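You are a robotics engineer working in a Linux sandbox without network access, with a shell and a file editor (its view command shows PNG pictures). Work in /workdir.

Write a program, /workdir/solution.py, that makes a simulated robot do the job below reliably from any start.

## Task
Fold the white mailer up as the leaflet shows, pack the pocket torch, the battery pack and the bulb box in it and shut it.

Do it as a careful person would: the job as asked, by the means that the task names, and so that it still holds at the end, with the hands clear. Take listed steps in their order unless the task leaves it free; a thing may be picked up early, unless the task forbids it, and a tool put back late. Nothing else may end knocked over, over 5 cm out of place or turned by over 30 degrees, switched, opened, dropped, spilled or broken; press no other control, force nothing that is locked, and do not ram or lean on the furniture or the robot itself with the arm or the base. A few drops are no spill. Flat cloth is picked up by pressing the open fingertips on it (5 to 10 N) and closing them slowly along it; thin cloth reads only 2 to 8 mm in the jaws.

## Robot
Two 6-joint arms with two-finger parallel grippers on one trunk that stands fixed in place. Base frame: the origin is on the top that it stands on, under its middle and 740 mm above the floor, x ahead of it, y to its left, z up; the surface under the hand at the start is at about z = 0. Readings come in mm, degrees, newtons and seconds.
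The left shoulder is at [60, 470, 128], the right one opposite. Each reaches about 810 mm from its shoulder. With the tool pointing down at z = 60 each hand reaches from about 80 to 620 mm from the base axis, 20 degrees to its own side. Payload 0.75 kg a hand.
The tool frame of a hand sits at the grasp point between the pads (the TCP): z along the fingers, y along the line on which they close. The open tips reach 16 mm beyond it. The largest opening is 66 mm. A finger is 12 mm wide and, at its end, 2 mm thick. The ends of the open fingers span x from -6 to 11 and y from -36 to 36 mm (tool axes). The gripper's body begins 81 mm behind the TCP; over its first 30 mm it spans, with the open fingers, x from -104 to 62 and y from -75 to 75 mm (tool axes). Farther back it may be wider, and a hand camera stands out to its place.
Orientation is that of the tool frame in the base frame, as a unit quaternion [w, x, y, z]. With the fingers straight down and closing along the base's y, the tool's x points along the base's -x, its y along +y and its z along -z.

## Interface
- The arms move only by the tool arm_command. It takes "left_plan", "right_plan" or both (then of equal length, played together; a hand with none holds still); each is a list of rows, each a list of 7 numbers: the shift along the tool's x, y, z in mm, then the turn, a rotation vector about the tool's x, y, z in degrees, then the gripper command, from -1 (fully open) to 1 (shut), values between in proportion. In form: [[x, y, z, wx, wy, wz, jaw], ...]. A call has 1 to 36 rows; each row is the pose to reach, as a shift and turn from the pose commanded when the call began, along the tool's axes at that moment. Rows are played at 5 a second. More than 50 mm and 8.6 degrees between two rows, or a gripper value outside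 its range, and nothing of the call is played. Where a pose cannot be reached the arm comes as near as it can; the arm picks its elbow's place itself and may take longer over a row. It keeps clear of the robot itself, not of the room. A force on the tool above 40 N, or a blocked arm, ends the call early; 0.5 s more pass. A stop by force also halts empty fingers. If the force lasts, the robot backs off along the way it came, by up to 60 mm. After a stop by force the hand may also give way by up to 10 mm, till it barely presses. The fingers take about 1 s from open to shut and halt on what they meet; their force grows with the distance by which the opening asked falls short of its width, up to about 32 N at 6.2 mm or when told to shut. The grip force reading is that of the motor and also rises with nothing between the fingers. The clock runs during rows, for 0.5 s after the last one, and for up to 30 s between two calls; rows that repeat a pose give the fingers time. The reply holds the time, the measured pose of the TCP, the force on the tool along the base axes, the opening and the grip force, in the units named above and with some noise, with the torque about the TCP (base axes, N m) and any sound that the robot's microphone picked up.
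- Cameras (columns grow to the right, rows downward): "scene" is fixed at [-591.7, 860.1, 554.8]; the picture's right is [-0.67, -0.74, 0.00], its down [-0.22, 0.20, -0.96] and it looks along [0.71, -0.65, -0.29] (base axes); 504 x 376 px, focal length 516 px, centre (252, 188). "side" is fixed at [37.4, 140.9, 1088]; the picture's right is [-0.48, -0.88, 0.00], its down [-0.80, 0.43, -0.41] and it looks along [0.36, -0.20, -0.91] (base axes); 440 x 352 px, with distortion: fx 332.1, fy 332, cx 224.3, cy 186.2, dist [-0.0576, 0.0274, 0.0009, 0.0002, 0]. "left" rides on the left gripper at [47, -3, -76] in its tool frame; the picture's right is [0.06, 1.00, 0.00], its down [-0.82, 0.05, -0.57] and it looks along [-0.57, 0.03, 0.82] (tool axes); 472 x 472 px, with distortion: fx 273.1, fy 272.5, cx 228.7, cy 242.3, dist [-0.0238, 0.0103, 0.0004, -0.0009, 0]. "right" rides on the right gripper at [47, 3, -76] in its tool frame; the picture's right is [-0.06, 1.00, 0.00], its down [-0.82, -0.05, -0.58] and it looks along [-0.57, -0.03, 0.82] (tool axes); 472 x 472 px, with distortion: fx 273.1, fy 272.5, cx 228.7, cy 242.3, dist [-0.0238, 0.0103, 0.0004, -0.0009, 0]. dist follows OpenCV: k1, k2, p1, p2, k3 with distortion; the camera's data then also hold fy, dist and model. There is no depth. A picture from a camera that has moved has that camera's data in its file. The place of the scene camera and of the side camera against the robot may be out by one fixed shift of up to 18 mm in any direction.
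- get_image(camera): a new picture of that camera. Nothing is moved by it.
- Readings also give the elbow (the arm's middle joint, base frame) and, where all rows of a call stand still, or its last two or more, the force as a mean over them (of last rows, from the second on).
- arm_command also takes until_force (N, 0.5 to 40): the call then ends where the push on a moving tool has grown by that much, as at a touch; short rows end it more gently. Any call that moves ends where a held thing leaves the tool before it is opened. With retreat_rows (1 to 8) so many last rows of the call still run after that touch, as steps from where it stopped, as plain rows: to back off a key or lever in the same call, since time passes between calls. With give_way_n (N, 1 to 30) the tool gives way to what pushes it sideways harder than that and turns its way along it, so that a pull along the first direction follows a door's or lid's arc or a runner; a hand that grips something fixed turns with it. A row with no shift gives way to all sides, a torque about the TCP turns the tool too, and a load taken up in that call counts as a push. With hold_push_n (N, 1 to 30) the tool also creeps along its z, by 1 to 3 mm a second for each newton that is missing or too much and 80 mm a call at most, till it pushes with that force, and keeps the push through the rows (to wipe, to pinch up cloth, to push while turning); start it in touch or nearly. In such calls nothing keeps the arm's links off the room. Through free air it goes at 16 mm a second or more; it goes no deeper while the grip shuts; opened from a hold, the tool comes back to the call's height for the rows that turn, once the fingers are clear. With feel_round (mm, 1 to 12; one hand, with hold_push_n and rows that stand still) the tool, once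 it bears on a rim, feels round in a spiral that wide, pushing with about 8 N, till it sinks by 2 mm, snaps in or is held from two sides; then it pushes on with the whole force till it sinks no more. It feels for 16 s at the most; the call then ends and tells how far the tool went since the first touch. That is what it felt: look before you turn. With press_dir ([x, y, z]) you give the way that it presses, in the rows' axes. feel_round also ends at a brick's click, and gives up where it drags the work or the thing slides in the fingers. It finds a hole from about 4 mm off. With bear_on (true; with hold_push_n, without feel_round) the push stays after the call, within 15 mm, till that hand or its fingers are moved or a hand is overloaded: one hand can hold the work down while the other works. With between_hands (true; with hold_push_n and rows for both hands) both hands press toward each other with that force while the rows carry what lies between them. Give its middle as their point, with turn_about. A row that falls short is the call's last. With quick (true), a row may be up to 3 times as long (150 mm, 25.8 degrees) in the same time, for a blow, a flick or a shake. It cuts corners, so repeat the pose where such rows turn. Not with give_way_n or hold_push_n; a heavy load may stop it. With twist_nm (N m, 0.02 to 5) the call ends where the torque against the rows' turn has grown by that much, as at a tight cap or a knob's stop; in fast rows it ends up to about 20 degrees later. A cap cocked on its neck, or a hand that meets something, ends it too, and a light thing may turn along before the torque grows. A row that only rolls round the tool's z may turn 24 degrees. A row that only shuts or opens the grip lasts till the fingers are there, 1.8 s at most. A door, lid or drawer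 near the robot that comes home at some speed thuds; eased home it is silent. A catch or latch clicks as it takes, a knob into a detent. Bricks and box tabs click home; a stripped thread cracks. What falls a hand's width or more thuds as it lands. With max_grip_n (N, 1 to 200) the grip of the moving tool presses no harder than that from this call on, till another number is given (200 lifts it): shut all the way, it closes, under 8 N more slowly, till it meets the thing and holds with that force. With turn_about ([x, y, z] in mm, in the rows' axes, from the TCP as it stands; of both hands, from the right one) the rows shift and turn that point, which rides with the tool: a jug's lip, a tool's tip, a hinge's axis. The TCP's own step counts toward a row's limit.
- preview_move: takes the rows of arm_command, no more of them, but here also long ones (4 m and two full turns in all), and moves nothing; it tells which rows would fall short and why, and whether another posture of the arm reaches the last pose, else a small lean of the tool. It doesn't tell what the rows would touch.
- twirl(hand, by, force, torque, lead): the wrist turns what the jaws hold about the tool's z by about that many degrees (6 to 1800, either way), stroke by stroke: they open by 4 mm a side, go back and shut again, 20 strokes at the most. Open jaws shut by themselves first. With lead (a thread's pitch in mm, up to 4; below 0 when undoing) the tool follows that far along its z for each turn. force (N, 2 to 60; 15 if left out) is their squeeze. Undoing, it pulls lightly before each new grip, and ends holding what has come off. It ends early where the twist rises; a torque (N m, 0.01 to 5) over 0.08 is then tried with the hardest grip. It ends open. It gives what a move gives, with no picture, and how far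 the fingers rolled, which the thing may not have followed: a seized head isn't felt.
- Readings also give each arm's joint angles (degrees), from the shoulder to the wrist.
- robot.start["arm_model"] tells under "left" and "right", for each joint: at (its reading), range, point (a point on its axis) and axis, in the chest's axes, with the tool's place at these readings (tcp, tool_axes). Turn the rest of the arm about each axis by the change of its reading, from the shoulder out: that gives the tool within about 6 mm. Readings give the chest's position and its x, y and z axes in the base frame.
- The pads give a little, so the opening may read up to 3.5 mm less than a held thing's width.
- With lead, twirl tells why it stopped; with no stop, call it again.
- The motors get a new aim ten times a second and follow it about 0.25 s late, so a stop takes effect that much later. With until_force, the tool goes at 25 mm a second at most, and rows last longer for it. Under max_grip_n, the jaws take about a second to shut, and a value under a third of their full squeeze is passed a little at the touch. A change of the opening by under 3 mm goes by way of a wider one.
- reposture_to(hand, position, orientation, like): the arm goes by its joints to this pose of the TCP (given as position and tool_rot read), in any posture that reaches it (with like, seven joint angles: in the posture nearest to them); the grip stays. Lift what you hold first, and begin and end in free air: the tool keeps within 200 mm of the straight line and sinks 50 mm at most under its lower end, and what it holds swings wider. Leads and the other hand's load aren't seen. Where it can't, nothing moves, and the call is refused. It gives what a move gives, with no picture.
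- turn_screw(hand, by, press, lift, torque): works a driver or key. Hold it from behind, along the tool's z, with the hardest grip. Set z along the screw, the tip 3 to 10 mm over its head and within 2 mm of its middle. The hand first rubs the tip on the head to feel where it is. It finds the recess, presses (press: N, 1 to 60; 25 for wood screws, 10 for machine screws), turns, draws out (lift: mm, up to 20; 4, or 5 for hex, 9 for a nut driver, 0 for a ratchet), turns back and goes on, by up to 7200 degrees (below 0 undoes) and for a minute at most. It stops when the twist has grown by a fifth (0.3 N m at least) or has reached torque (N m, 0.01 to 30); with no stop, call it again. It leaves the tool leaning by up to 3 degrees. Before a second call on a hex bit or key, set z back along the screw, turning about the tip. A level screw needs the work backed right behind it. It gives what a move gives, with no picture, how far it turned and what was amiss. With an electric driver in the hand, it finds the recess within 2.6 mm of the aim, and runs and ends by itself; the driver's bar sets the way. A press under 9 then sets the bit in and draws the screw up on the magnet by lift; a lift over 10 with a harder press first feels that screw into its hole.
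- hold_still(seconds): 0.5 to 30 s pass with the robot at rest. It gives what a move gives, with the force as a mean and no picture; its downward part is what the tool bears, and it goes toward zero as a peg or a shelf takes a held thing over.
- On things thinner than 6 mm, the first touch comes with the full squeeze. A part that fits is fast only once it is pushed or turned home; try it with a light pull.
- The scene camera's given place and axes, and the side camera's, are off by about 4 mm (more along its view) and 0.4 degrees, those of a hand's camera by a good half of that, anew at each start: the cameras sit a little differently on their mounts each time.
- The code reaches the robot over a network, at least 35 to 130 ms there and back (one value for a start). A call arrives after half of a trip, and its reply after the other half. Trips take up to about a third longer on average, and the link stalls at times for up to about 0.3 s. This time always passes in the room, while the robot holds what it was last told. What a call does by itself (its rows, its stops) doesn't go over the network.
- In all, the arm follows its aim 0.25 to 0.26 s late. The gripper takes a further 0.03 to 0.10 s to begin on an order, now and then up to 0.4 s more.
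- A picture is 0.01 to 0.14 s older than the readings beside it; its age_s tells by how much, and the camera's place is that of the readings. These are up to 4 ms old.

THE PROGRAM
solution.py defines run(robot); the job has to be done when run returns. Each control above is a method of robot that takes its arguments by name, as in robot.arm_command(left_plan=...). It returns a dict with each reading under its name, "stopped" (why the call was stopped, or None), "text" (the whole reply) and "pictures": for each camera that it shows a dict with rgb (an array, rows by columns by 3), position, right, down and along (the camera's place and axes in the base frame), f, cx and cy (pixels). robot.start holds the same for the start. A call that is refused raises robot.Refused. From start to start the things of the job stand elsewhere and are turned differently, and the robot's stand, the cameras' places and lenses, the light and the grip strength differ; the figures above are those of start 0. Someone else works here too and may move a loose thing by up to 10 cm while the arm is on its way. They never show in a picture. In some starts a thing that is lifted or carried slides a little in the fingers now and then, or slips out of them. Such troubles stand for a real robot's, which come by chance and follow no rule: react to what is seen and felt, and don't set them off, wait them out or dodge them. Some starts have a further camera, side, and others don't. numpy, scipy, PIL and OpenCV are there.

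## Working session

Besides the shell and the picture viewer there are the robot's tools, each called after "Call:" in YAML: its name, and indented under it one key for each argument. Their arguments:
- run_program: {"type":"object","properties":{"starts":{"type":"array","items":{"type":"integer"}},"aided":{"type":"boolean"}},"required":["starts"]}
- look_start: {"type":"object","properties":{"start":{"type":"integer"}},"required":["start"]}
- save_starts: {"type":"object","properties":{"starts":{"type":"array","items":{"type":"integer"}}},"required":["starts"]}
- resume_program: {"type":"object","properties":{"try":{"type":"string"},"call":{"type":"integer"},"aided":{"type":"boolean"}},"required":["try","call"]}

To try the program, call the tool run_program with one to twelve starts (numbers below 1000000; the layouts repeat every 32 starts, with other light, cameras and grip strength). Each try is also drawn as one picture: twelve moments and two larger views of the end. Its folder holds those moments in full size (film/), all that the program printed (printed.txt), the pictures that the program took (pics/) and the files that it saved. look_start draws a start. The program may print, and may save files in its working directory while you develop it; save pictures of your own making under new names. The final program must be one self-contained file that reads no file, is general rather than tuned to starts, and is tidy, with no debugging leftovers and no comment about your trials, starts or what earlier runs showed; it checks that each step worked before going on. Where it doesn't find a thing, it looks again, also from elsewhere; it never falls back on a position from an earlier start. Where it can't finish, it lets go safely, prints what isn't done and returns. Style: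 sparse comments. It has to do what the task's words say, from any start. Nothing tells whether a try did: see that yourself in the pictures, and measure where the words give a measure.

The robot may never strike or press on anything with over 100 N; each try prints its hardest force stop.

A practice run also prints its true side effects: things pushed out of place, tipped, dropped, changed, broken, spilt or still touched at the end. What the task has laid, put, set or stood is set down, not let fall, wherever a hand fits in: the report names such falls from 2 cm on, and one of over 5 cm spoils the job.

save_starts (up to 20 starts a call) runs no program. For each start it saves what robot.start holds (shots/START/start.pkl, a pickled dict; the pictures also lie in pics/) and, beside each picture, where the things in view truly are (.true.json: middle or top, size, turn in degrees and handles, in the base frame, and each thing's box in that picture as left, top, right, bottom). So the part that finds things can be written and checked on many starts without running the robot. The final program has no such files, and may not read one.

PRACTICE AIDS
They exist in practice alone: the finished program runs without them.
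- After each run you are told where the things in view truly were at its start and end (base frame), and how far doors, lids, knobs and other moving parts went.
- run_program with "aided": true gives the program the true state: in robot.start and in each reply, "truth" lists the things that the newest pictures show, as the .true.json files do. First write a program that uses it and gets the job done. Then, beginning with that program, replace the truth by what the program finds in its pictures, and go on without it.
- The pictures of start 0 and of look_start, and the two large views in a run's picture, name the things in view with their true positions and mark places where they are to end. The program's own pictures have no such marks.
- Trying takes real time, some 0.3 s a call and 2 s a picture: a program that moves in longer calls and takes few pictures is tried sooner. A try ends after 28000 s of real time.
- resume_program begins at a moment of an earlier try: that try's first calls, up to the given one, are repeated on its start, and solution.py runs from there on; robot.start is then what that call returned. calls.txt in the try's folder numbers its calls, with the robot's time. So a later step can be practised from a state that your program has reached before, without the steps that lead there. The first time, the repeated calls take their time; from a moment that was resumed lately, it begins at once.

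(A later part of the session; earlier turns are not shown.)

```bash
cd /workdir; ls; ls runs | tail -20; wc -l src/*.py; cat src/g_job.py
```

```text
bak
dev
mk.sh
pics
rs.sh
runs
shots
solution.py
src
start0
tbl.py
tbl2.py
tbl3.py
062_start216
062_start217
062_start218
062_start219
062_start220
062_start221
063_start197
064_start197
065_start197
066_start197
067_start289
067_start291
067_start292
067_start294
067_start296
067_start297
067_start298
067_start299
067_start300
067_start318
  160 src/a_geo.py
  111 src/b_model.py
  206 src/c_see.py
  336 src/d_arm.py
  212 src/e_look.py
  254 src/f_hands.py
  421 src/g_job.py
 1700 total


# ---------------------------------------------------------------- the job

FRONT = ['front', 'front ear+', 'front ear-']
BACK = ['back', 'back ear+', 'back ear-', 'lid', *LID_FLAPS]
WALLS = {'front': (), 'back': ()}
# where the hands reach best for the long walls, the side walls, the packing, the left wing and the lid
FOR_WALLS, FOR_SIDES = planar(218, -118, 0), planar(290, -90, 90)
FOR_PACKING = {'left': planar(290, 20, 90), 'right': planar(290, -50, 90)}
FOR_WING, FOR_LID = planar(310, -20, 90), planar(310, 45, 90)
# place in the mailer, the hand's tilt away from the lid, its rolls, and its turn against the item
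PACKING = {TORCH: ((12, 22), 26, (90, -90), 0), BATTERY: ((22, -20), 3, (180,), 90), BULB: ((-38, -16), 3, (180,), 0)}


class Job(Hands):
    def prise(self, arm, name, length, along, peak=40):
        """Raises a flat flap: one fingertip stands on its crease, the other pinches its cut edge and lifts it."""
        def plan(finger):
            H = self.M @ crease(name, self.angles)
            return [H @ tool(aim(180, tilt - a, 90 * finger), [anchor, along, z], w, finger) for a, z, w in track]

        wide = min(66, length + 5.5)
        anchor, lifting = length - wide + 5, (0, 0, 0, 0, 0, 2, 5, 8, 8, 8, 12, 16, 20, *np.linspace(20, peak, 6), *[peak] * 12)
        track = [(0, 25, wide), (0, .5, wide), (0, .5, wide - 3), *[(a, .5, wide - 6) for a in lifting]]
        for tilt in (2.6, 3.2, 2, 2.6, 3.6):
            if self.bent(name) > 9.5:
                return
            poses = self.work(arm, plan, (1, -1), wide, [name])
            self.move(arm, *poses[:2], mm=6)
            self.bear(arm, 8)
            self.follow(arm, poses[2:9], openings=[45] * 7, max_grip_n=6)
            self.note(f'pinched {arm.width}')
            for arm.press, squeeze, stage in ((14, 6, poses[9:11]), (20, 8, poses[11:16]), (20, 10, poses[16:])):
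                self.follow(arm, stage, max_grip_n=squeeze)
                self.note(f'prising {arm.width}')
            self.note(f'prised {arm.width}')
            self.grip(arm, wide, max_grip_n=200)
            arm.press = 0
            self.move(arm, raised(poses[-1], 20), raised(poses[0], 45), degrees=8)
            self.settle(arm, 3)
            self.adopt(self.weigh(self.picture(arm), [(self.M, self.angles)], {name: (12, 24)}, (12, 12, 4), WIDE[1:]), [name])
        need(self.bent(name) > 9.5, f'the {name} flap does not come up')

    def sweep(self, arm, track, moving, turns=(0,), rolls=(90, -90), leans=(0,), holder=None):
        """Poses that take a fingertip along a track of (point, crease frame, tilt, opening).

        The hand points against the frame's z, tilted toward its crease; a negative opening names the leading finger."""
        def plan(variant):
            turn, roll, lean = variant
            return [self.M @ tool(H[:3, :3] @ aim(180 + turn, tilt, roll) @ rot(EY * lean * sin(roll)), point, w, -sin(roll))
                    for point, H, tilt, w in track]

        return self.work(arm, plan, list(itertools.product(turns, rolls, leans)), abs(track[0][3]), moving, holder)

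    def wedge(self, name, bent, radius, along, tilt, play=0):
        """A row of a track that squeezes a flap toward its parent, with a fingertip behind each."""
        angles = {**self.angles, **bent}
        H, point = crease(name, angles), on_flap(name, angles, radius, along)
        return point, H, tilt, -np.clip((apply(inv(H), point)[2] + 2.5 + play) / sin(tilt), 0, 66)

    def arc(self, name, along, rows, opening=0):
        H = crease(name, self.angles)
        return [(on_flap(name, {**self.angles, name: a}, r, along), H, tilt, opening) for a, r, tilt in rows]

    def lay_out(self):
        """Sets aside the items that are in the way and slides the blank to where both hands reach it."""
        walls_up = folded({'front': 90, 'back': 90}, GRID_PANEL, GRID_AT)[::2]
        later = [(blend(FOR_WALLS, FOR_SIDES, t), walls_up, 22 + 8 * t) for t in np.linspace(0, 1, 9)]
        later.append((FOR_WALLS, GRID_AT[::2], 30))
        for _ in range(11):
            self.park(self.left)
            self.survey(self.right)
            steps, places = self.way_to(FOR_WALLS)
            swept = later + [(M, GRID_AT[::2], 18) for M in places]
            keep_off = np.concatenate([np.c_[apply(M, P), np.full(len(P), margin)] for M, P, margin in swept])
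            for name in ITEMS:
                self.put_aside(name, keep_off)
            self.note(f'view steps {steps.ravel()}')
            if alike(self.M, FOR_WALLS, 14, 5):
                return
            step = steps.sum(0) * [1, 1, 0] if abs(steps[1, 2]) < 4 else steps[0] if norm(steps[0]) > 15 else steps[1]
            self.park(self.left)
            self.slide(step / np.ceil(max(1, abs(step[2]) / 85)) * (1, 1, 1.15))
            self.failures = 0
        need(alike(self.M, FOR_WALLS, 35, 10), 'the blank does not get to its place')

    def fold_front(self):
        arm, holder = self.right, self.left
        self.park(holder)
        self.survey(arm, {'front': (20, 55, 88)})
        if self.bent('front') < 80:
            self.prise(arm, 'front', 62.5, 40)
            rows = [(25, 85, 45), (0, 75, 45), (3, 53, 45)] + [(a, 53 - a / 25, 45) for a in (*range(15, 151, 15), 154)]
            holding = [(15, 38, -90)], [{'front': a} for a in (60, 120, 150)]
            poses = self.sweep(arm, self.arc('front', 30, rows), FRONT, (0, 20, -20), holder=holding)
            self.move(arm, *poses[:3], mm=6)
            self.move(arm, *poses[3:], mm=10)
            self.call('hold_still', seconds=10)
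            self.note('over')
            self.move(arm, *poses[:5:-1], raised(poses[0], 50), mm=15)
            self.angles.update({'front': 88, 'front ear+': -12, 'front ear-': -12})
            self.note('front done#')
            self.lift_off(holder)
            self.park(holder)
            self.survey(arm, {'front': (20, 55), 'front ear+': (), 'front ear-': ()})
        need(self.bent('front') > 78, 'the front wall does not stay up')

    def fold_back(self):
        arm, holder = self.left, self.right
        holding = [(-185, -12, 30), (-185, -12, 0), (-185, -12, 60), (180, -12, 150)], [{'back': a} for a in range(30, 151, 20)]
        self.park(holder)
        self.survey(arm, {'back': (35, 70, 88), 'tuck': (20,)})
        if self.bent('back') < 45:
            self.prise(arm, 'tuck', 56.8, 0)
            rows = [(10, 240, 40), (0, 230, 40), (2, 205, 40)] + [(a, 204, max(40, 10 + a / 3)) for a in range(10, 141, 10)]
            poses = self.sweep(arm, self.arc('back', -20, rows, 66), BACK, (0, 20, -20), holder=holding)
            self.move(arm, *poses[:3], mm=6)
            self.move(arm, *poses[3:], mm=15, rest=12)
            self.note('over')
            self.move(arm, *poses[:10:-1], pose(None, self.M[:3, :3] @ [0, 170, 5]) @ poses[11], mm=15)
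            self.angles['back'], holding = 70, None
            self.note('raised#')
        if self.bent('back') < 80:
            rows = [(35, 110, 55), (50, 50, 55)] + [(a, 50 - a / 40, 55) for a in (*range(60, 151, 15), 154)]
            poses = self.sweep(arm, self.arc('back', -45, rows), BACK, (0, 15, -15), holder=holding)
            self.move(arm, *poses, mm=8)
            self.insist(arm, poses[-1])
            self.call('hold_still', seconds=10)
            self.note('dwelt')
            self.move(arm, *poses[:2:-1], poses[0], mm=12)
            self.angles['back'] = 88
            self.note('back done#')
            self.lift_off(holder)
            self.park(arm)
            self.survey(holder, {'back': (35, 65), 'lid': (), 'tuck': ()})
        need(self.bent('back') > 78, 'the back wall does not stay up')

    def bring(self, side, wall, goal):
        self.seize(side, wall, None if alike(self.M, goal) else goal)

    def fold_ears(self, side):
        arm, H = self.hands[side], crease('outer' + MARK[side], {})
        names = [f'{wall} ear{MARK[side]}' for wall in ('back', 'front')]
        self.bring(-side, 'front', FOR_SIDES)
        self.survey(arm, {**WALLS, **dict.fromkeys(names, (0, 45, 85))})
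        for name, way, twist in zip(names, (side, -side), (22, 10)):
            if self.bent(name) > 65:
                continue
            track = [(on_flap(name, {**self.angles, name: a}, 38, 17 * way, 5),
                      H @ planar(0, 0, -way * np.interp(a, (0, 150), (-5, twist))), 52, 0)
                     for a in (-50, *range(-30, 136, 15), 153)]
            track.insert(0, (track[0][0] + [55 * side, 0, 40], *track[0][1:]))
            poses = self.sweep(arm, track, [name], (0, 10, -10), (90, -90, 180))
            self.move(arm, *poses, mm=8, rest=18)
            self.note('ear over')
            self.move(arm, *poses[:8:-1], back(poses[9], 50), mm=15)
            self.angles[name] = 86
            self.note('ear done#')
        self.survey(arm, {**WALLS, **dict.fromkeys(names, (0, 45))})
        need(min(map(self.bent, names)) > 60, 'an ear does not stay in')

    def upright(self, arm, side):
        """Takes the lid by a wing and brings the back wall upright."""
        def plan(variant):
            A, B = (self.across('lid', {'back': a}, 55, -100 * side, *variant) for a in ((self.bent('back') + 90) / 2, 94))
            return [back(A, 65), A, B, back(B, 70)]

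        poses = self.work(arm, plan, list(itertools.product(-side * np.array([45, 60, 75]), (1, -1))), 66)
        self.move(arm, *poses[:3], openings=[66, 66, 6], mm=8, rest=6)
        self.grip(arm, 50)
        self.move(arm, poses[3], mm=20)
        self.angles['back'] = 88
        self.note('upright')
        self.survey(arm, WALLS)

    def fold_side(self, side):
        """Raises a side wall and rolls its inner half over, between the fingers, till the tabs are in their slots."""
        arm = self.hands[side]
        names = outer, rim, inner = [part + MARK[side] for part in ('outer', 'rim', 'inner')]
        self.seize(-side, 'front' if side < 0 else 'outer')
        self.survey(arm, {**WALLS, **({outer: (0, 55), rim: (0, 55), inner: ()} if self.bent(inner) > 9.5 else {})})
        if side < 0 and self.bent('back') < 87:
            self.upright(arm, side)
        self.prise(arm, inner, 60.7, -15 * side, 36)
        H = crease(outer, self.angles)

        def row(wall, top, flap, radius, tilt, opening):
            point = on_flap(inner, {outer: wall, rim: top, inner: flap}, radius, -20 * side)
            return point, H, tilt, -(min(66, (90.5 - side * point[0]) / cos(tilt)) if opening is None else opening)

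        rise = [(0, 0, 25, 85, 40, 0), (0, 0, 0, 75, 40, 0), (0, 0, 3, 51, 40, 0), (0, 0, 20, 50, 40, 0),
                (12, 8, 24, 49, 40, 0), *[(wall, 8, 26, 49, 42, 0) for wall in (25, 40, 55, 70, 82, 93)]]
        leave = [(wall, 0, 10, 49, 48, 0) for wall in (70, 45, 20)]
        roll = [(20, 3, 15, 8, 52, 0), (40, 3, 15, 8, 52, 0), (55, 3, 15, 8, 48, 20), (70, 3, 15, 8, 44, 50),
                (88, 3, 15, 8, 40, 66), (89, 25, 18, 9, 40, 66), (88, 50, 20, 11, 40, 66), (88, 75, 22, 14, 40, 66),
                (88, 100, 25, 19, 40, 66)]
        lower = [(90, 95, 40, 31, 32, None), (90, 90, 55, 42, 24, None), (90, 85, 72, 47, 17, None)]
        track = [row(*r) for r in rise + leave + roll + lower]
        track += [(np.array([side * (90.3 - w * cos(tilt) / 2), -20, 15 + w * sin(tilt) / 2]), H, tilt, 0)
                  for tilt, w in ((15, 20), (7, 14), (0, 10), (-6, 10))]
        poses, openings = self.sweep(arm, track, names), [abs(r[3]) for r in track]
        self.move(arm, *poses[:11], mm=8, rest=12)
        self.angles[outer], self.clicks = 55, 0
        self.move(arm, *poses[11:15], mm=12)
        self.move(arm, *poses[15:19], openings=openings[15:19], mm=7)
        self.move(arm, *poses[19:23], openings=openings[19:23], mm=4, rest=15)
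        self.note('rim')
        self.angles.update({rim: 55, inner: 35})
        self.move(arm, *poses[23:26], openings=openings[23:26], mm=5)
        self.note('rolled')
        for _ in range(5):
            self.move(arm, poses[-4], openings=[26], mm=5)
            self.grip(arm, 0, max_grip_n=200)
            self.move(arm, *poses[-3:], mm=3, degrees=2.5)
            self.note(f'turn {arm.width}')
            self.grip(arm, 26)
            if self.clicks >= 2:
                break
        self.move(arm, poses[-2], raised(poses[-2], 90), mm=15)
        self.note('side done#')
        need(self.clicks >= 2, 'the tabs of a side wall do not click home')
        self.angles.update(dict.fromkeys([*names, 'front', 'back ear' + MARK[side], 'front ear' + MARK[side]], 90))

    def put_in(self, name):
        def plan(roll):
            T = self.M @ tool(aim(90, tilt, roll) @ rot(EY * arm.lean), [x, y + tilt / 10, CARD + 4.5 + tilt / 12])
            return [back(T, 90), T]

        (x, y), tilt, rolls, turn = PACKING[name]
        self.release(self.right)
        if not (self.holder(name) and self.holder(name).ready):
            self.put_aside(name, self.footprint())
            arm = self.nearer(self.seek(name)[:3, 3])
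            if not alike(self.M, FOR_PACKING[arm.name]):
                self.seize(-1, 'outer', FOR_PACKING[arm.name])
            self.release(self.right)
            self.park(self.other(arm))
            self.survey(arm, {'lid': ()})
        arm = self.pick(name, turn)
        self.set_down(arm, self.work(arm, plan, rolls, None)[1], 90)
        self.inside.add(name)
        self.note('put#')

    def pack(self):
        def within(place):
            return np.all(np.abs(apply(inv(self.M), place[:3, 3])[:2]) < (78, 52))

        for name in PACKING:
            if name not in self.inside:
                self.put_in(name)
        self.park(self.left)
        view = self.survey(self.right, tilts=(4, 9)).view
        for name in PACKING:
            if not any(within(place) for _, place in view.find(name, CARD)):
                self.note(f'view unseen {name}')
                if self.search(name) and not within(self.items[name]):
                    self.inside.remove(name)
        need(len(self.inside) == len(PACKING), 'an item lies outside the mailer')

    def twist(self, arm, name, steps, radius, along, leans, rest):
        """Takes a flap between the fingers and turns it through the steps (lid, flap); the last two ease it back."""
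        def plan(variant):
            way = [self.across(name, {'lid': lid, name: flap}, radius, along, *variant) for lid, flap in steps]
            return [back(way[0], 85), *way, back(way[-1], 85)]

        steps = [(self.bent('lid'), self.bent(name)), *steps]
        poses = self.work(arm, plan, list(itertools.product(leans, (1, -1))), 46, [name] + ['lid'] * (name == 'tuck'))
        self.move(arm, *poses[:2], mm=10)
        self.grip(arm, 0, max_grip_n=200)
        self.move(arm, *poses[2:-3], mm=7, rest=rest)
        self.note(f'{name} twisted {arm.width}#')
        held = 1 < arm.width < 4
        self.move(arm, *poses[-3:-1], mm=10, degrees=6)
        self.grip(arm, 36)
        self.move(arm, poses[-1], mm=15)
        self.note(f'{name} left')
        need(held, f'the {arm.name} hand has lost the flap')
        self.angles[name] = steps[-1][1]
        self.survey(arm, {'lid': (14,), name: ()})

    def bend_tuck(self):
        self.bring(1, 'outer', FOR_LID)
        self.survey(self.right, {'lid': (14,), 'tuck': (20, 56)})
        if self.bent('tuck') < 48:
            steps = [(-4, 40), (-8, 52), (-11, 65), (-13, 80), (-15, 95), (-16, 106), (-6, 80), (3, 58)]
            self.twist(self.right, 'tuck', steps, 11, 0, (40, 50), 20)
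        need(self.bent('tuck') > 45, 'the tuck flap does not stay bent')

    def fold_wing(self, side):
        """Bends a wing half way, as pushing on a flat one would only tip the lid, then squeezes it onto the lid."""
        arm, name = self.hands[side], 'wing' + MARK[side]
        self.bring(-side, 'outer', FOR_WING if side > 0 else FOR_LID)
        self.bear(self.other(arm), 8)
        self.survey(arm, {'lid': (14,), name: (0, 45, 95) if self.failures else ()})
        if self.bent(name) < 25:
            steps = [(self.bent('lid'), a) for a in (25, 45, 65, 84, 64, 42)]
            self.twist(arm, name, steps, 15, 56 * side, side * np.array([20, 35, 50]), 8)
        need(self.bent(name) > 25, 'a wing does not stay bent')
        if self.bent(name) < 88:
            first = min(60, self.bent(name)) - 20
            track = [self.wedge(name, {name: a}, 43, 55 * side, min(120, 180 - a / 2), np.interp(a, (80, 120), (10, 0)))
                     for a in (first, *np.linspace(first, 100, 5), 120, 140, 160, 168)]
            track[0] = (track[0][0] + track[0][1][:3, :3] @ [45, 0, -25], *track[0][1:])
            poses, openings = self.sweep(arm, track, [name], leans=side * np.array([15, 30, 42])), [abs(r[3]) for r in track]
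            self.move(arm, *poses[1:], openings=openings[1:], mm=7)
            self.note('wing over')
            self.call('hold_still', seconds=5)
            self.move(arm, *poses[-2:3:-1], openings=openings[-2:3:-1], mm=15)
            self.move(arm, back(poses[4], 60), mm=15)
            self.angles[name] = 95
            self.note('wing done#')
            self.survey(arm, {'lid': (14,), name: (0, 45, 65, 80)})
        need(self.bent(name) > 87, 'a wing does not stay folded')

    def lower_lid(self):
        """Creases the lid by pushing down on the tuck flap; a push on the lid itself would slide the mailer."""
        arm = self.right
        self.release(self.left)
        self.park(self.left)
        self.survey(arm, {'lid': (15, 30), 'tuck': ()})
        if self.bent('lid') < 20:
            start = self.bent('lid') + self.bent('back') - 90
            shapes = [{}, {}, {'tuck': 70}] + [{'back': 90, 'lid': max(a, start), 'tuck': 80} for a in (8, 20, 32, 43, 53)]
            shapes = [{**self.angles, **shape} for shape in shapes]
            track = [(on_flap('tuck', a, 20, 0), crease('tuck', a), 105 + .8 * a.get('lid', 0), 0) for a in shapes]
            track[0] = (track[0][0] + [0, 25, 40], *track[0][1:])
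            poses = self.sweep(arm, track, ['lid', *LID_FLAPS], leans=(0, 15, 30))
            self.move(arm, *poses[1:], mm=6, rest=15)
            self.note('lid over#')
            self.move(arm, *poses[-2:3:-1], raised(poses[4], 45), mm=12)
            self.angles.update(back=86, lid=30)
            self.note('lid left#')
            self.survey(arm, {'lid': (0, 15), 'tuck': ()})
        need(self.bent('lid') > 17, 'the lid does not stay bent')

    def prop(self, arm):
        """Stands the open fingers against the back wall, so that the mailer cannot slide away."""
        def plan(variant):
            T = self.M @ tool(rot(EY * variant[0]) @ aim(-90, *variant[1:]), [0, 60, 32])
            return [back(T, 45), T]

        self.move(arm, *self.work(arm, plan, list(itertools.product((0, 20, 35), (45, 55), (0, 180))), 66), mm=6)
        self.note('propped')

    def shut(self):
        """Squeezes the tuck flap toward the lid, steers it in behind the front wall and presses the lid down."""
        arm = self.right
        self.park(self.left)
        self.survey(arm, {'lid': (30, 50, 70, 88), 'tuck': (57, 95)} if self.failures else {'lid': ()})
        if self.failures < 3:
            self.prop(self.left)
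            self.survey(arm, {'lid': (), 'tuck': ()})
        start, track = self.bent('lid') + self.bent('back') - 90, []
        if start < 58 or self.bent('tuck') < 75:
            steps = [(0, 80), (0, 100), (20, 114), *[(lid, 126) for lid in (26, 28, 40, 50, 58, 64, 69)]]
            track = [self.wedge('tuck', {}, 33, 0, 118)] * 2
            track += [self.wedge('tuck', {'back': 90, 'lid': max(lid, min(start, 48)), 'tuck': tuck}, 33, 0, 124 + 5 * (lid > 50))
                      for lid, tuck in steps]
        for lid, tilt in ((72, 150), (78, 160), (84, 168), (90, 170), (93, 170)):
            angles = {'back': 90, 'lid': lid}
            track.append((on_flap('lid', angles, 67, 0, 2.5), crease('tuck', angles), tilt, 62))
        track[0] = (track[0][0] + track[0][1][:3, :3] @ [28, 0, -35], *track[0][1:])
        poses = self.sweep(arm, track, ['lid', *LID_FLAPS], leans=(0, 15, 30, 45))
        lag, propped = np.zeros(3), self.left.at
        for i in range(1, len(poses)):
            to_come = len(poses) - 1 - i
            lag *= min(1, (24 if to_come > 4 else 12) / (norm(lag) + .01))
            lag[:2] *= to_come != 4
            T = pose(None, (self.left.at - propped)[:3, 3]) @ poses[i]
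            self.move(arm, pose(None, lag) @ T, openings=[abs(track[i][3])], mm=7, degrees=3)
            lag += .7 * (T - arm.at)[:3, 3] * (i > 1 and to_come > 1)
            self.note(f'shut {i} w{arm.width}' + '#' * (i in (7, 11)))
        self.bear(arm, 8)
        self.call('hold_still', seconds=10)
        above = (arm.at - poses[-1])[2, 3]
        self.note(f'above {above:.1f}')
        self.lift_off(arm)
        self.angles.update(back=90, lid=90, tuck=90)
        self.move(self.left, back(self.left.goal, 45))
        self.park(self.left)
        self.note('shut done#')
        stray = self.survey(arm, {'lid': (5, 30, 55)}, (42,)).stray
        need(above < 8 and self.bent('lid') > 72 and stray < .08, 'the lid does not stay shut')

    def finish(self):
        self.recover()
        for arm in self.arms:
            if arm.holds:
                self.put_aside(arm.holds, self.footprint())
            self.park(arm)

    def steps(self):
        return [('finding the things', self.take_stock), ('laying the blank ready', self.lay_out),
                ('the front wall', self.fold_front), ('the back wall', self.fold_back),
                ('the left ears', lambda: self.fold_ears(1)), ('the right ears', lambda: self.fold_ears(-1)),
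                ('the right wall', lambda: self.fold_side(-1)), ('the left wall', lambda: self.fold_side(1)),
                ('packing', self.pack), ('the left wing', lambda: self.fold_wing(1)), ('the tuck flap', self.bend_tuck),
                ('the right wing', lambda: self.fold_wing(-1)), ('the lid', self.lower_lid), ('shutting', self.shut)]

    def do(self):
        steps, troubles = self.steps(), 0
        while steps and self.failures < 5 and troubles < 30:
            try:
                self.note(f'STEP {steps[0][0]}')
                steps[0][1]()
                steps, self.failures = steps[1:], 0
            except (Trouble, ValueError, self.robot.Refused) as trouble:
                print(f'At {steps[0][0]}: {trouble}')
                self.note(f'TROUBLE {trouble}#')
                self.failures, troubles = self.failures + 1, troubles + 1
                self.recover()
        print('Not done: ' + ', '.join(what for what, _ in steps) if steps else 'The mailer is folded, packed and shut.')
        try:
            self.finish()
        except (Trouble, self.robot.Refused) as trouble:
            print(f'At taking the hands away: {trouble}')


def run(robot):
    Job(robot).do()
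```

```bash
cd /workdir; cat src/f_hands.py src/e_look.py
```

```text
# ---------------------------------------------------------------- holding and moving things

BLANK = KDTree(GRID_AT[:, :2])
RIM_SPOTS = [(0, 245), (190, 0), (-190, 0), *itertools.product((105, -105), (-80, 170))]


def on_flap(name, angles, radius, along, behind=3):
    """A point behind a flap's outer face, in the mailer's frame and clear of the table."""
    a = angles.get(name, 0)
    p = apply(crease(name, angles), [radius * cos(a) + behind * sin(a), along, radius * sin(a) - behind * cos(a)])
    return np.r_[p[:2], max(p[2], 4.5)]


class Hands(Eyes):
    def __init__(self, robot):
        super().__init__(robot)
        self.hands, self.inside = {1: self.left, -1: self.right}, set()

    def hold(self, arm, work, spots, changes, opening=66, force=18):
        """Presses the mailer down with both fingertips, out of the way of the other hand's work.

        A spot is (x, y, the way the hand points over the mailer)."""
        mate = self.other(arm)
        around = np.concatenate([self.card(*changes)] + [mate.spheres(q, 'all') for q in work])
        options = [tool(aim(azimuth, tilt, roll), [x, y, CARD + 5 * sin(tilt) - 1])
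                   for (x, y, azimuth), tilt, roll in itertools.product(spots, (10, 20, 30, 40), (0, 180))]
        k, path = self.choose(arm, [[self.M @ raised(T, 25), self.M @ T] for T in options], around, 'roots')
        self.note(f'work hold {np.array(spots[k // 8])} {k % 8 // 2 * 10 + 10} {k % 2 * 180} cost {self.cost:.0f}')
        self.go(arm, path[0], opening)
        self.settle(arm)
        self.look(arm)
        self.lean_on(arm, self.M @ options[k], force)

    def lift_off(self, arm):
        arm.press = 0
        self.move(arm, raised(arm.goal, 25))

    def work(self, arm, plan, variants, opening, moving=(), holder=None, fingers=None, costs=None):
        """Brings the hand to the start of the best variant of a plan, looks, and plans anew from there.

        A holder (spots, changes of the creases) has the other hand press the mailer down first."""
        mate = self.other(arm)
        other = mate.spheres(mate.q, 'all')
        if holder:
            x, y, azimuth = holder[0][0]
            other = np.array([[*apply(self.M @ pose(aim(azimuth, 25), (x, y, 0)), -EZ * d), d * .55] for d in (25, 60, 115)])
        around = np.r_[self.card(but=moving), other]
        k, path = self.choose(arm, [plan(v) for v in variants], around, fingers, costs=costs)
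        self.note(f'work {np.array(variants[k])} cost {self.cost:.0f}')
        self.go(arm, path[0], opening)
        if holder:
            self.hold(mate, path, *holder)
        self.settle(arm)
        self.look(arm)
        return plan(variants[k])

    def across(self, name, bent, radius, along, lean, finger, inward=0):
        """Tool pose with a flap between the fingers, leaning along its crease."""
        angles = {**self.angles, **bent}
        P = self.M @ crease(name, angles) @ pose(rot(-EY * angles.get(name, 0)))
        return P @ tool(axes([-cos(lean), -sin(lean), 0], finger * EZ), [radius, along, inward])

    def seize(self, side, wall, goal=None):
        """Holds the mailer by the front or side wall at one end, slides it to any goal, and frees the other hand."""
        def plan(variant):
            T = self.across(name, {name: 90}, 43, along, *variant, inward)
            way = [T] + [blend(self.M, goal, t) @ inv(self.M) @ T for t in np.linspace(.1, 1, 10) if goal is not None]
            return [back(T, 55), *way, back(way[-1], 60)]

        arm = self.hands[side]
        name, along, leans, inward = (('front', 25 * side, (30 * side, 18 * side), 0) if wall == 'front' else
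                                      ('outer' + MARK[side], -18 * side, (-30 * side, -15 * side, -42 * side), 3.3))
        self.release(self.other(arm))
        if arm.holds == name and goal is None:
            return
        self.release(arm)
        self.park(self.other(arm))
        self.survey(arm)
        variants, card = list(itertools.product(leans, (1, -1))), self.card(wary=.04)
        room = [min(distance(np.c_[apply(T, BODY[:, :3]), BODY[:, 3]], card) for T in plan(v)[:2]) for v in variants]
        costs = 2 * np.maximum(0, 20 - np.array(room)) + [6 * (lean == 18 * side) for lean, _ in variants]
        poses = self.work(arm, plan, variants, 30, PANELS, costs=costs)
        self.move(arm, *poses[:2], mm=10)
        self.grip(arm, 0, max_grip_n=22)
        arm.holds = name
        self.note(f'seized {arm.width}')
        need(abs(arm.width - 2.3 - 2 * inward) < 1.8 + inward / 2, f'the {arm.name} hand has missed the wall')
        if goal is not None:
            self.move(arm, *poses[2:-1], rest=2)
            self.M = goal
            self.note('carried#')

    def release(self, arm):
        if arm.holds in PANELS:
            arm.holds, arm.press = None, 0
            self.grip(arm, 26, max_grip_n=200)
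            self.move(arm, back(arm.goal, 58), mm=20)

    def way_to(self, goal):
        """Places that take the flat blank to the goal: a shift, a turn about its middle and another shift."""
        low = self.fixtures[self.fixtures[:, 2] <= 20]
        things = np.concatenate([low] + [item_spheres(*item) for item in self.items.items()])
        weight = np.where(np.arange(len(things)) < len(low), 1, .06)
        start, end = (np.r_[apply(M, CENTRE)[:2], yaw_of(M)] for M in (self.M, goal))

        def cost(way):
            knots = np.concatenate([np.linspace(a, b, 1 + int(norm((b - a) / (30, 30, 8))), endpoint=False)
                                    for a, b in zip(way, way[1:])])
            local = np.array([apply(inv(planar(*knot)), things[:, :3]) for knot in knots]) + CENTRE
            crowding = weight * np.maximum(0, 22 + things[:, 3] - BLANK.query(local[..., :2])[0])
            return crowding.max(1).sum() + len(knots) + 6 * np.any(way[1] != start), knots

        short, hubs = wrap(end[2] - start[2]), grid(range(215, 336, 20), range(-200, -59, 20)).reshape(-1, 3)[:, :2]
        hubs = [*hubs] + [start[:2]] * int(norm(hubs - start[:2], axis=1).min() < 25 or abs(short) < 4)
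        turns = [short] + [short - 360 * np.sign(short)] * int(abs(short) > 110)
        way = min((np.array([start, [*hub, start[2]], [*hub, start[2] + turn], [*end[:2], start[2] + turn]])
                   for hub in hubs for turn in turns), key=lambda way: cost(way)[0])
        return np.diff(way, axis=0), [planar(*knot) @ pose(None, -CENTRE) for knot in cost(way)[1]]

    def slide(self, step):
        """Shifts the flat blank under the right fingertips, or turns it about the left ones; the step is x, y, yaw."""
        def moved(t):
            return pose(None, np.r_[step[:2] * t, 0]) @ self.M @ about(CENTRE, EZ * step[2] * t)

        def plan(k):
            spot, tilt, roll = variants[k]
            spot = np.r_[spot, CARD - 1 + 4 * abs(sin(tilt))]
            points = [apply(moved(t), spot) for t in np.linspace(0, 1, 11)]
            ways = np.array([self.bearing(self.right, point) for point in points])
            rolls = roll + ways - ways[5] - step[2] * np.linspace(-.5, .5, 11)
            poses = [tool(aim(way, tilt, roll), point) for way, roll, point in zip(ways, rolls, points)]
            return [raised(poses[0], 25), *poses, raised(poses[-1], 25)]

        spots, holder = [CENTRE[:2]], None
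        if step[2]:
            toward = self.bearing(self.left, self.M[:3, 3]) - yaw_of(self.M)
            spots = sorted(RIM_SPOTS, key=lambda spot: max(apply(moved(t), [*spot, 0])[1] for t in (0, 1)))[:3]
            holder = [(*CENTRE[:2], toward + more) for more in (0, 30, -30)], [], 0, 3
        variants = list(itertools.product(spots, (0, 15, 30, -20), (0, 90, -90)))
        costs = [4 * (k // 12) + 3 * (variant[1] < 0) for k, variant in enumerate(variants)]
        poses = self.work(self.right, plan, range(len(variants)), 0, holder=holder, costs=costs)
        self.move(self.right, poses[0], raised(poses[1], 1), mm=6)
        self.bear(self.right, 10)
        self.right.press, self.right.drag = 12, .8
        push = np.interp(min(norm((T[:3, 3] - self.right.root)[:2]) for T in poses), (200, 380), (8, 14))
        self.play(self.right, self.right.line([poses[1]] * 3 + poses[2:-1], self.right.want, 6, 3),
                  hold_push_n=float(push), press_dir=(-poses[1][2, :3]).tolist())
        self.M = moved(1)
        self.note('slid')
        for arm in self.arms[0 if holder else 1:]:
            self.lift_off(arm)

    def holder(self, name):
        return next((arm for arm in self.arms if arm.holds == name), None)

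    def pick(self, name, turn=None):
        """Picks an item up, unless it is in a hand already, and gives that hand.

        A turn of 0 grips it across and one of 90 lengthwise; without a turn, any grip and a steeper lean will do."""
        def plan(turn, lean):
            low = 3.5 + max(0, abs(lean) - 24) / 8 - height / 2
            T = self.items[name] @ tool(aim(turn, 0) @ rot(EY * lean), [0, 0, low])
            return [back(T, 55), T]

        length, width, height = ITEMS[name][0]
        ready = turn is not None
        turns = (turn, turn + 180) if ready else range(0, 360, 90 if length < 60 else 180)
        grips = list(itertools.product(turns, (0, 12, 24) if ready else (0, 12, 24, 36, 46, -24, -36, -46)))
        for _ in range(7):
            if self.holder(name):
                return self.holder(name)
            arm = self.nearer(self.seek(name)[:3, 3])
            mate = self.other(arm)
            self.park(mate)
            k, path = self.choose(arm, [plan(*grip) for grip in grips], np.r_[self.card(), mate.spheres(mate.q, 'all')],
                                  'roots', 90, [abs(lean) * (1 if ready else .4) + turn % 180 / 20 for turn, lean in grips])
            turn, arm.lean = grips[k]
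            self.note(f'work grip {turn} {arm.lean} cost {self.cost:.0f}')
            self.go(arm, path[0], 66)
            self.settle(arm)
            if not self.spot(name, [self.picture(arm)]):
                continue
            self.note(f'item {name}')
            poses = min(plan(turn, arm.lean), plan(turn + 180, arm.lean), key=lambda p: gap(p[0], arm.goal)[1])
            if not alike(poses[0], arm.goal, 14, 14):
                continue
            span = length if turn % 180 else width
            opening = min(66, span + 24)
            self.move(arm, poses[0], back(poses[1], 20 + abs(arm.lean) / 3), openings=[66, opening])
            self.settle(arm)
            self.move(arm, poses[1], mm=5, rest=1)
            self.grip(arm, 0, max_grip_n=22)
            self.note(f'gripped {arm.width}')
            if -5 < arm.width - span < 4:
                arm.holds, arm.grasp, arm.ready = name, inv(self.items.pop(name)) @ poses[1], ready
                arm.load = item_spheres(name, inv(arm.grasp))
            else:
                self.grip(arm, opening, max_grip_n=200)
            self.move(arm, raised(back(poses[1], 35), 10))
        raise Trouble(f'the {name} cannot be picked up')

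    def set_down(self, arm, T, retreat):
        need(arm.width > 12, f'the {arm.holds} has slipped out')
        self.move(arm, back(T, 12), mm=10)
        self.settle(arm, 2)
        self.move(arm, T, mm=3, rest=2)
        self.note(f'down {arm.width}')
        arm.holds, arm.load = None, arm.load[:0]
        self.grip(arm, min(66, arm.width + 8), max_grip_n=200)
        self.move(arm, back(T, 15), mm=5)
        self.move(arm, back(T, retreat), mm=15)

    def put_aside(self, name, keep_off):
        """Takes an item that is in a hand, within the spheres or close by a shoulder to the nearest bare spot."""
        keep_off = np.r_[keep_off, [[*arm.root[:2], 0, 165] for arm in self.arms]]
        if not self.holder(name) and distance(item_spheres(name, self.seek(name)), keep_off) > 0:
            return
        arm, (length, _, height) = self.pick(name), ITEMS[name][0]
        cells = grid(TABLE_X, TABLE_Y)[::3, ::3][self.free[::3, ::3] > length / 2 + 20]
        around = np.concatenate([keep_off] + [item_spheres(*item) + [0, 0, 0, 25] for item in self.items.items()])
        cells = cells[(cdist(cells, around[:, :3]) - around[:, 3]).min(1) > length / 2 + 16]
        cells = cells[np.argsort(norm(cells - arm.goal[:3, 3], axis=1))[:40]]
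        need(len(cells), f'there is no room for the {name}')
        places = [raised(planar(*cell[:2], self.bearing(arm, cell) + turn), height / 2)
                  for cell in cells for turn in range(0, 360, 90)]
        k, path = self.choose(arm, [[raised(P @ arm.grasp, dz) for dz in (45, 1)] for P in places],
                              costs=np.arange(len(places)) / 40)
        self.go(arm, path[0])
        self.settle(arm)
        self.set_down(arm, raised(places[k] @ arm.grasp, 1), 55)
        self.items[name] = places[k]
        self.note(f'item {name}')

    def footprint(self):
        return np.c_[apply(self.M, folded(self.angles, GRID_PANEL, GRID_AT) * [1, 1, 0]), np.full(len(GRID_AT), 15)]

    def recover(self):
        """Lets go of the mailer and takes both hands off it; an item stays in the hand."""
        self.doubts = [{'back': a, 'lid': 0} for a in (45, 70, 90, 110)]
        for arm in self.arms:
            if arm.holds in PANELS or arm.width < 12:
                arm.holds, arm.load = None, arm.load[:0]
            arm.press = 0
            for way in (back(arm.at, 55), raised(arm.at, 55), back(arm.at, 25)):
                try:
                    if not arm.holds:
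                        self.grip(arm, min(66, arm.width + 16), max_grip_n=200)
                    if arm.at[2, 3] < 240:
                        self.move(arm, way)
                    break
                except (Trouble, self.robot.Refused):
                    continue


# ---------------------------------------------------------------- finding things

CENTRE = np.array([0, 54, 0])
TABLE_X, TABLE_Y, CELL = np.arange(0, 701, 5), np.arange(-560, 341, 5), 5
LID_FLAPS = ['tuck', 'wing+', 'wing-']
WIDE = (40, 30, 20, 14, 8, 5, 3)
LOOKOUTS = [(380, -370), (420, -130), (330, 140), (230, -420), (520, -380), (200, 150), (480, 130), (250, -150)]


def item_spheres(name, place):
    length, width, _ = ITEMS[name][0]
    return np.c_[apply(place, np.outer(np.linspace(-.5, .5, 4), EX) * (length - width * .6)), np.full(4, width * .62)]


class Eyes(Rig):
    """Keeps track of the mailer, the items and the free part of the table."""

    def __init__(self, robot):
        super().__init__(robot)
        self.items, self.free = {}, np.zeros((len(TABLE_X), len(TABLE_Y)))

    def note(self, what):
        pass

    def nearer(self, point):
        return self.left if point[1] > -30 else self.right

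    def bearing(self, arm, point):
        return deg(np.arctan2(*(point - arm.root)[1::-1]))

    def stand(self, arm, poses, costs=None):
        mate = self.other(arm)
        around = np.r_[self.card(wary=.1), mate.spheres(mate.q, 'all')]
        _, path = self.choose(arm, [[T, T] for T in poses], around, 'all', 40, costs)
        self.go(arm, path[0], None if arm.holds else 66)

    def park(self, arm):
        side = np.sign(arm.root[1])
        if side * arm.goal[1, 3] < 350 or arm.goal[2, 3] < 150:
            self.stand(arm, [tool(aim(-20 * side, 0, roll), [340, 380 * side, 170]) for roll in (0, 90, -90)])

    def gazes(self, arm, point, distance, turn, tilt):
        """Hand poses with the camera on a line to the point."""
        C = back(pose(aim(self.bearing(arm, point) + turn, tilt), point), distance)
        return [C @ pose(rot(EZ * spin)) @ inv(arm.mount) for spin in range(0, 360, 45)]

    def overlook(self, x, y):
        point = np.array([x, y, 0])
        arm = self.nearer(point)
        if not self.other(arm).holds:
            self.park(self.other(arm))
        tilts = (10, 22) if norm(point - arm.root) > 230 else (-30, -20)
        self.stand(arm, [T for tilt in tilts for T in self.gazes(arm, point, 400, 0, tilt)], np.repeat([0, 3], 8))
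        return self.picture(arm)

    def find_mailer(self):
        scene = self.call('get_image', camera='scene')['pictures']['scene']
        turns = range(0, 360, 5)
        score, self.M = View(scene, camera_pose(scene)).locate(self.angles, planar(300, -100, 0), 350, turns)
        for x, y in [np.clip(apply(self.M, CENTRE)[:2], (200, -330), (420, 200))] + LOOKOUTS[:3]:
            score, M = self.overlook(x, y).locate(self.angles, planar(x, y, 0), 250, turns)
            self.note(f'view found {score:.2f}')
            if score > .45:
                self.M = M
                return
        raise Trouble('the mailer is not in sight')

    def calibration_shots(self, arm):
        target, shots = apply(self.M, CENTRE), []
        toward = arm.root - target
        target += unit(toward * [1, 1, 0]) * np.interp(norm(toward), (320, 420, 520, 650), (-100, 0, 0, 130))
        self.park(self.other(arm))
        for tilt, roll, reach in ((12, 0, 260), (15, 70, 220), (25, 140, 230), (25, -140, 230), (15, -70, 220)):
            turns = [aim(self.bearing(arm, target), tilt + more, roll) for more in (0, 12, -20, -35)]
            try:
                self.stand(arm, [pose(R, target - R @ apply(arm.mount, EZ * (reach + far))) for R in turns for far in (0, 30)])
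            except Trouble:
                continue
            view = self.picture(arm)
            fit = max((Fit(view, M, {}, slide=(.01,) * 3, camera=(30, 6), reaches=WIDE + (3,))
                       for M in (self.M, view.locate({}, self.M, 130, range(-24, 25, 6))[1])), key=lambda f: f.score)
            self.note(f'view {fit.matched} {fit.share:.2f}')
            if fit.matched > 90 and fit.share > .6:
                covariance = 4 * fit.covariance[3:, 3:] + np.diag(np.repeat([.4, .1], 3) ** 2)
                shots.append((arm, view, fit.camera, np.linalg.inv(np.linalg.cholesky(covariance))))
        need(len(shots) > 2, f'the {arm.name} camera does not make out the blank')
        return shots

    def calibrate(self):
        """Learns the joints' and cameras' errors from pictures of the flat blank."""
        shots = self.calibration_shots(self.right) + self.calibration_shots(self.left)
        shifts = [camera_shift([s[1] for s in shots if s[0] is arm], arm.given_mount) for arm in self.arms]
        spread = np.r_[np.tile([1, .6, .6, 2, 1.2, 3, .5, .5, .5, .25, .25, .25], 2), 30, 30, 8]

        def adopt(x):
            v = x * spread
            for arm, shift, own in zip(self.arms, shifts, v[:24].reshape(2, 12)):
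                arm.offset, arm.mount = own[:6], pose(None, shift + own[6:9]) @ arm.given_mount @ pose(rot(own[9:]))
            return self.M @ planar(*v[24:])

        def errors(x):
            M = adopt(x)
            return np.concatenate([W @ delta(C, inv(M) @ arm.true_pose(view.posture) @ arm.mount)
                                   for arm, view, C, W in shots] + [x])

        best = least_squares(errors, np.zeros(len(spread)), loss='soft_l1', f_scale=2, max_nfev=20)
        agreed = best.cost < 7 * len(shots)
        self.M = adopt(best.x * agreed)
        self.note(f'cal {best.cost:.0f} {len(shots)} {self.left.offset} {self.right.offset}')
        need(agreed, 'the pictures of the blank do not agree')

    def chart(self, views):
        """Notes how far each spot of the table is from anything on it, and where the leaflet stands."""
        cells, corner = grid(TABLE_X, TABLE_Y), (TABLE_X[0], TABLE_Y[0])
        blank = cv2.dilate(views[0].shadow(self.M, {}, corner, self.free.shape, CELL), np.ones((7, 7))) > 0
        bare = np.any([v.under((np.abs(v.green) < .09) * (v.robot == 0), cells) for v in views], 0)
        white = np.any([v.under(v.white, cells) > .3 for v in views], 0) & ~bare & ~blank
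        self.free = CELL * cv2.distanceTransform(np.pad(bare | blank, 1).astype(np.uint8), cv2.DIST_L2, 5)[1:-1, 1:-1]
        white &= (cells[..., 0] > 380) & (np.abs(cells[..., 1] + 150) < 390)
        white = cv2.morphologyEx(cv2.morphologyEx(white.astype(np.uint8), cv2.MORPH_CLOSE, np.ones((3, 3))),
                                 cv2.MORPH_OPEN, np.ones((11, 11)))
        patch = cv2.connectedComponents(white)[1]
        white = patch == 1 + np.bincount(patch.ravel(), minlength=2)[1:].argmax()
        foot = [(TABLE_X[column.argmax()], y) for column, y in zip(white.T[::5], TABLE_Y[::5]) if column.any()]
        self.fixtures = np.r_[self.fixtures, np.reshape([(x + 20 + .4 * z, y, z, 20) for x, y in foot
                                                         for z in range(0, 270, 33)], (-1, 4))]
        self.note(f'view leaflet {np.array(foot[::3]).tolist()}')

    def spot(self, name, views, limit=.3):
        """Notes where the views show an item, or forgets its place."""
        near = self.items.pop(name, self.M)
        found = [(misfit + gap(near, P)[0] / 1000, P) for view in views for misfit, P in view.find(name)
                 if misfit < limit and P[1, 3] < TABLE_Y[-1]]
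        if found:
            self.items[name] = min(found, key=lambda f: f[0])[1]
        return bool(found)

    def search(self, name):
        places = sorted(LOOKOUTS, key=lambda xy: (xy[1] > 0) != (name == TORCH))
        return name in self.items or any(self.spot(name, [self.overlook(*xy)]) for xy in places)

    def seek(self, name):
        need(self.search(name), f'the {name} is not in sight')
        return self.items[name]

    def take_stock(self):
        self.find_mailer()
        self.calibrate()
        views = [self.overlook(*xy) for xy in LOOKOUTS[2::-1]]
        self.chart(views)
        for name in ITEMS:
            self.spot(name, views)
            self.note(f'item {name}')

    def adopt(self, fit, names=()):
        if fit.good:
            self.M, self.angles, self.doubts = fit.M, fit.angles, []
        self.note(f'look {fit.matched} {fit.share:.2f} {fit.bare:.2f} {fit.stray:.2f} ' + ' '.join(f'{n}~{fit.angles[n]:.0f}' for n in names))
        return fit.good

    def slack(self):
        """The creases that give a little, with their spread in degrees."""
        free = {'back': 2, 'lid': 2} if self.bent('back') > 45 else {}
        return {**free, 'front': 2} if self.bent('front') > 45 > self.bent('rim-') else free

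    def look(self, arm):
        """Corrects the mailer's place from where the hand stands; a large shift has to fit clearly better."""
        view, free = self.picture(arm), {**self.slack(), **{name: 4 for name in LID_FLAPS if self.bent('back') > 45}}
        near = Fit(view, self.M, self.angles, free, (3, 3, 1))
        far = Fit(view, self.M, self.angles, free, reaches=(24, 16, 10, 6, 4, 3))
        fit = far if far.score > 1.3 * near.score + 3 else near
        self.adopt(fit)
        need(not fit.wrong, 'the mailer is not where it was')

    def weigh(self, view, places, guesses, slide, reaches):
        """The best fit from any of the places (pose, creases), trying each guess at each named crease in turn."""
        free = {**self.slack(), **dict.fromkeys(guesses, 8)}
        fits = [Fit(view, M, angles, free, slide, reaches=reaches) for M, angles in places]
        fit = max(fits + [Fit(view, self.M, self.angles, free)], key=lambda f: f.score)
        for name, values in guesses.items():
            others = [Fit(view, fit.M, {**fit.angles, name: a}, free, reaches=(24, 14, 8, 5, 3)) for a in values]
            fit = max([fit] + others, key=lambda f: f.score + 4 * (f is fit))
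        return fit

    def viewpoint(self, arm, panels, distance, tilts):
        """Takes the hand to where its camera sees most of the mailer and of the named panels."""
        weight = 1 + 5 * np.isin(EDGE_PANEL, [list(PANELS).index(name) for name in panels])
        middle = CENTRE if self.bent('back') < 45 else (0, 25, 125) if 'lid' in panels and self.bent('lid') < 72 else (0, 0, 25)
        point, poses, seen = apply(self.M, middle), [], []
        for turn, tilt in itertools.product(range(-90, 91, 30), tilts):
            poses += self.gazes(arm, point, distance, turn, tilt)
            C = inv(self.M) @ poses[-1] @ arm.mount
            i, kind, *_ = in_sight(C[:3, 3], self.angles)
            P = apply(inv(C), folded(self.angles, EDGE_PANEL[i], EDGE_AT[i]))
            seen += [weight[i][(kind != FACE) & (norm(P[:, :2], axis=1) < .6 * P[:, 2])].sum()] * 8
        self.stand(arm, poses, 25 * (1 - np.array(seen) / max(seen)))

    def survey(self, arm, guesses=None, tilts=(12, 27, 42)):
        """Finds the mailer anew, and the angles of the creases that there are guesses for."""
        guesses = guesses or {}
        shapes = [self.angles] + [{**self.angles, name: a} for name in ('back', 'lid') for a in guesses.get(name, ())]
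        for distance, span, turn in ((260, 130, 36), (340, 160, 60), (410, 220, 180), *[(0, 300, 180)] * 2):
            if distance:
                self.viewpoint(arm, guesses, distance + 50 * bool(self.doubts), tilts)
            view = self.picture(arm) if distance else self.overlook(*LOOKOUTS[self.dice.integers(3)])
            places = [(view.locate(angles, self.M, span, range(-turn, turn + 1, 6))[1], angles) for angles in shapes]
            fit = self.weigh(view, [(self.M, self.angles)] + places, guesses, (20, 20, 8), WIDE)
            if self.adopt(fit, guesses):
                return fit
        raise Trouble('the mailer is not made out')
```

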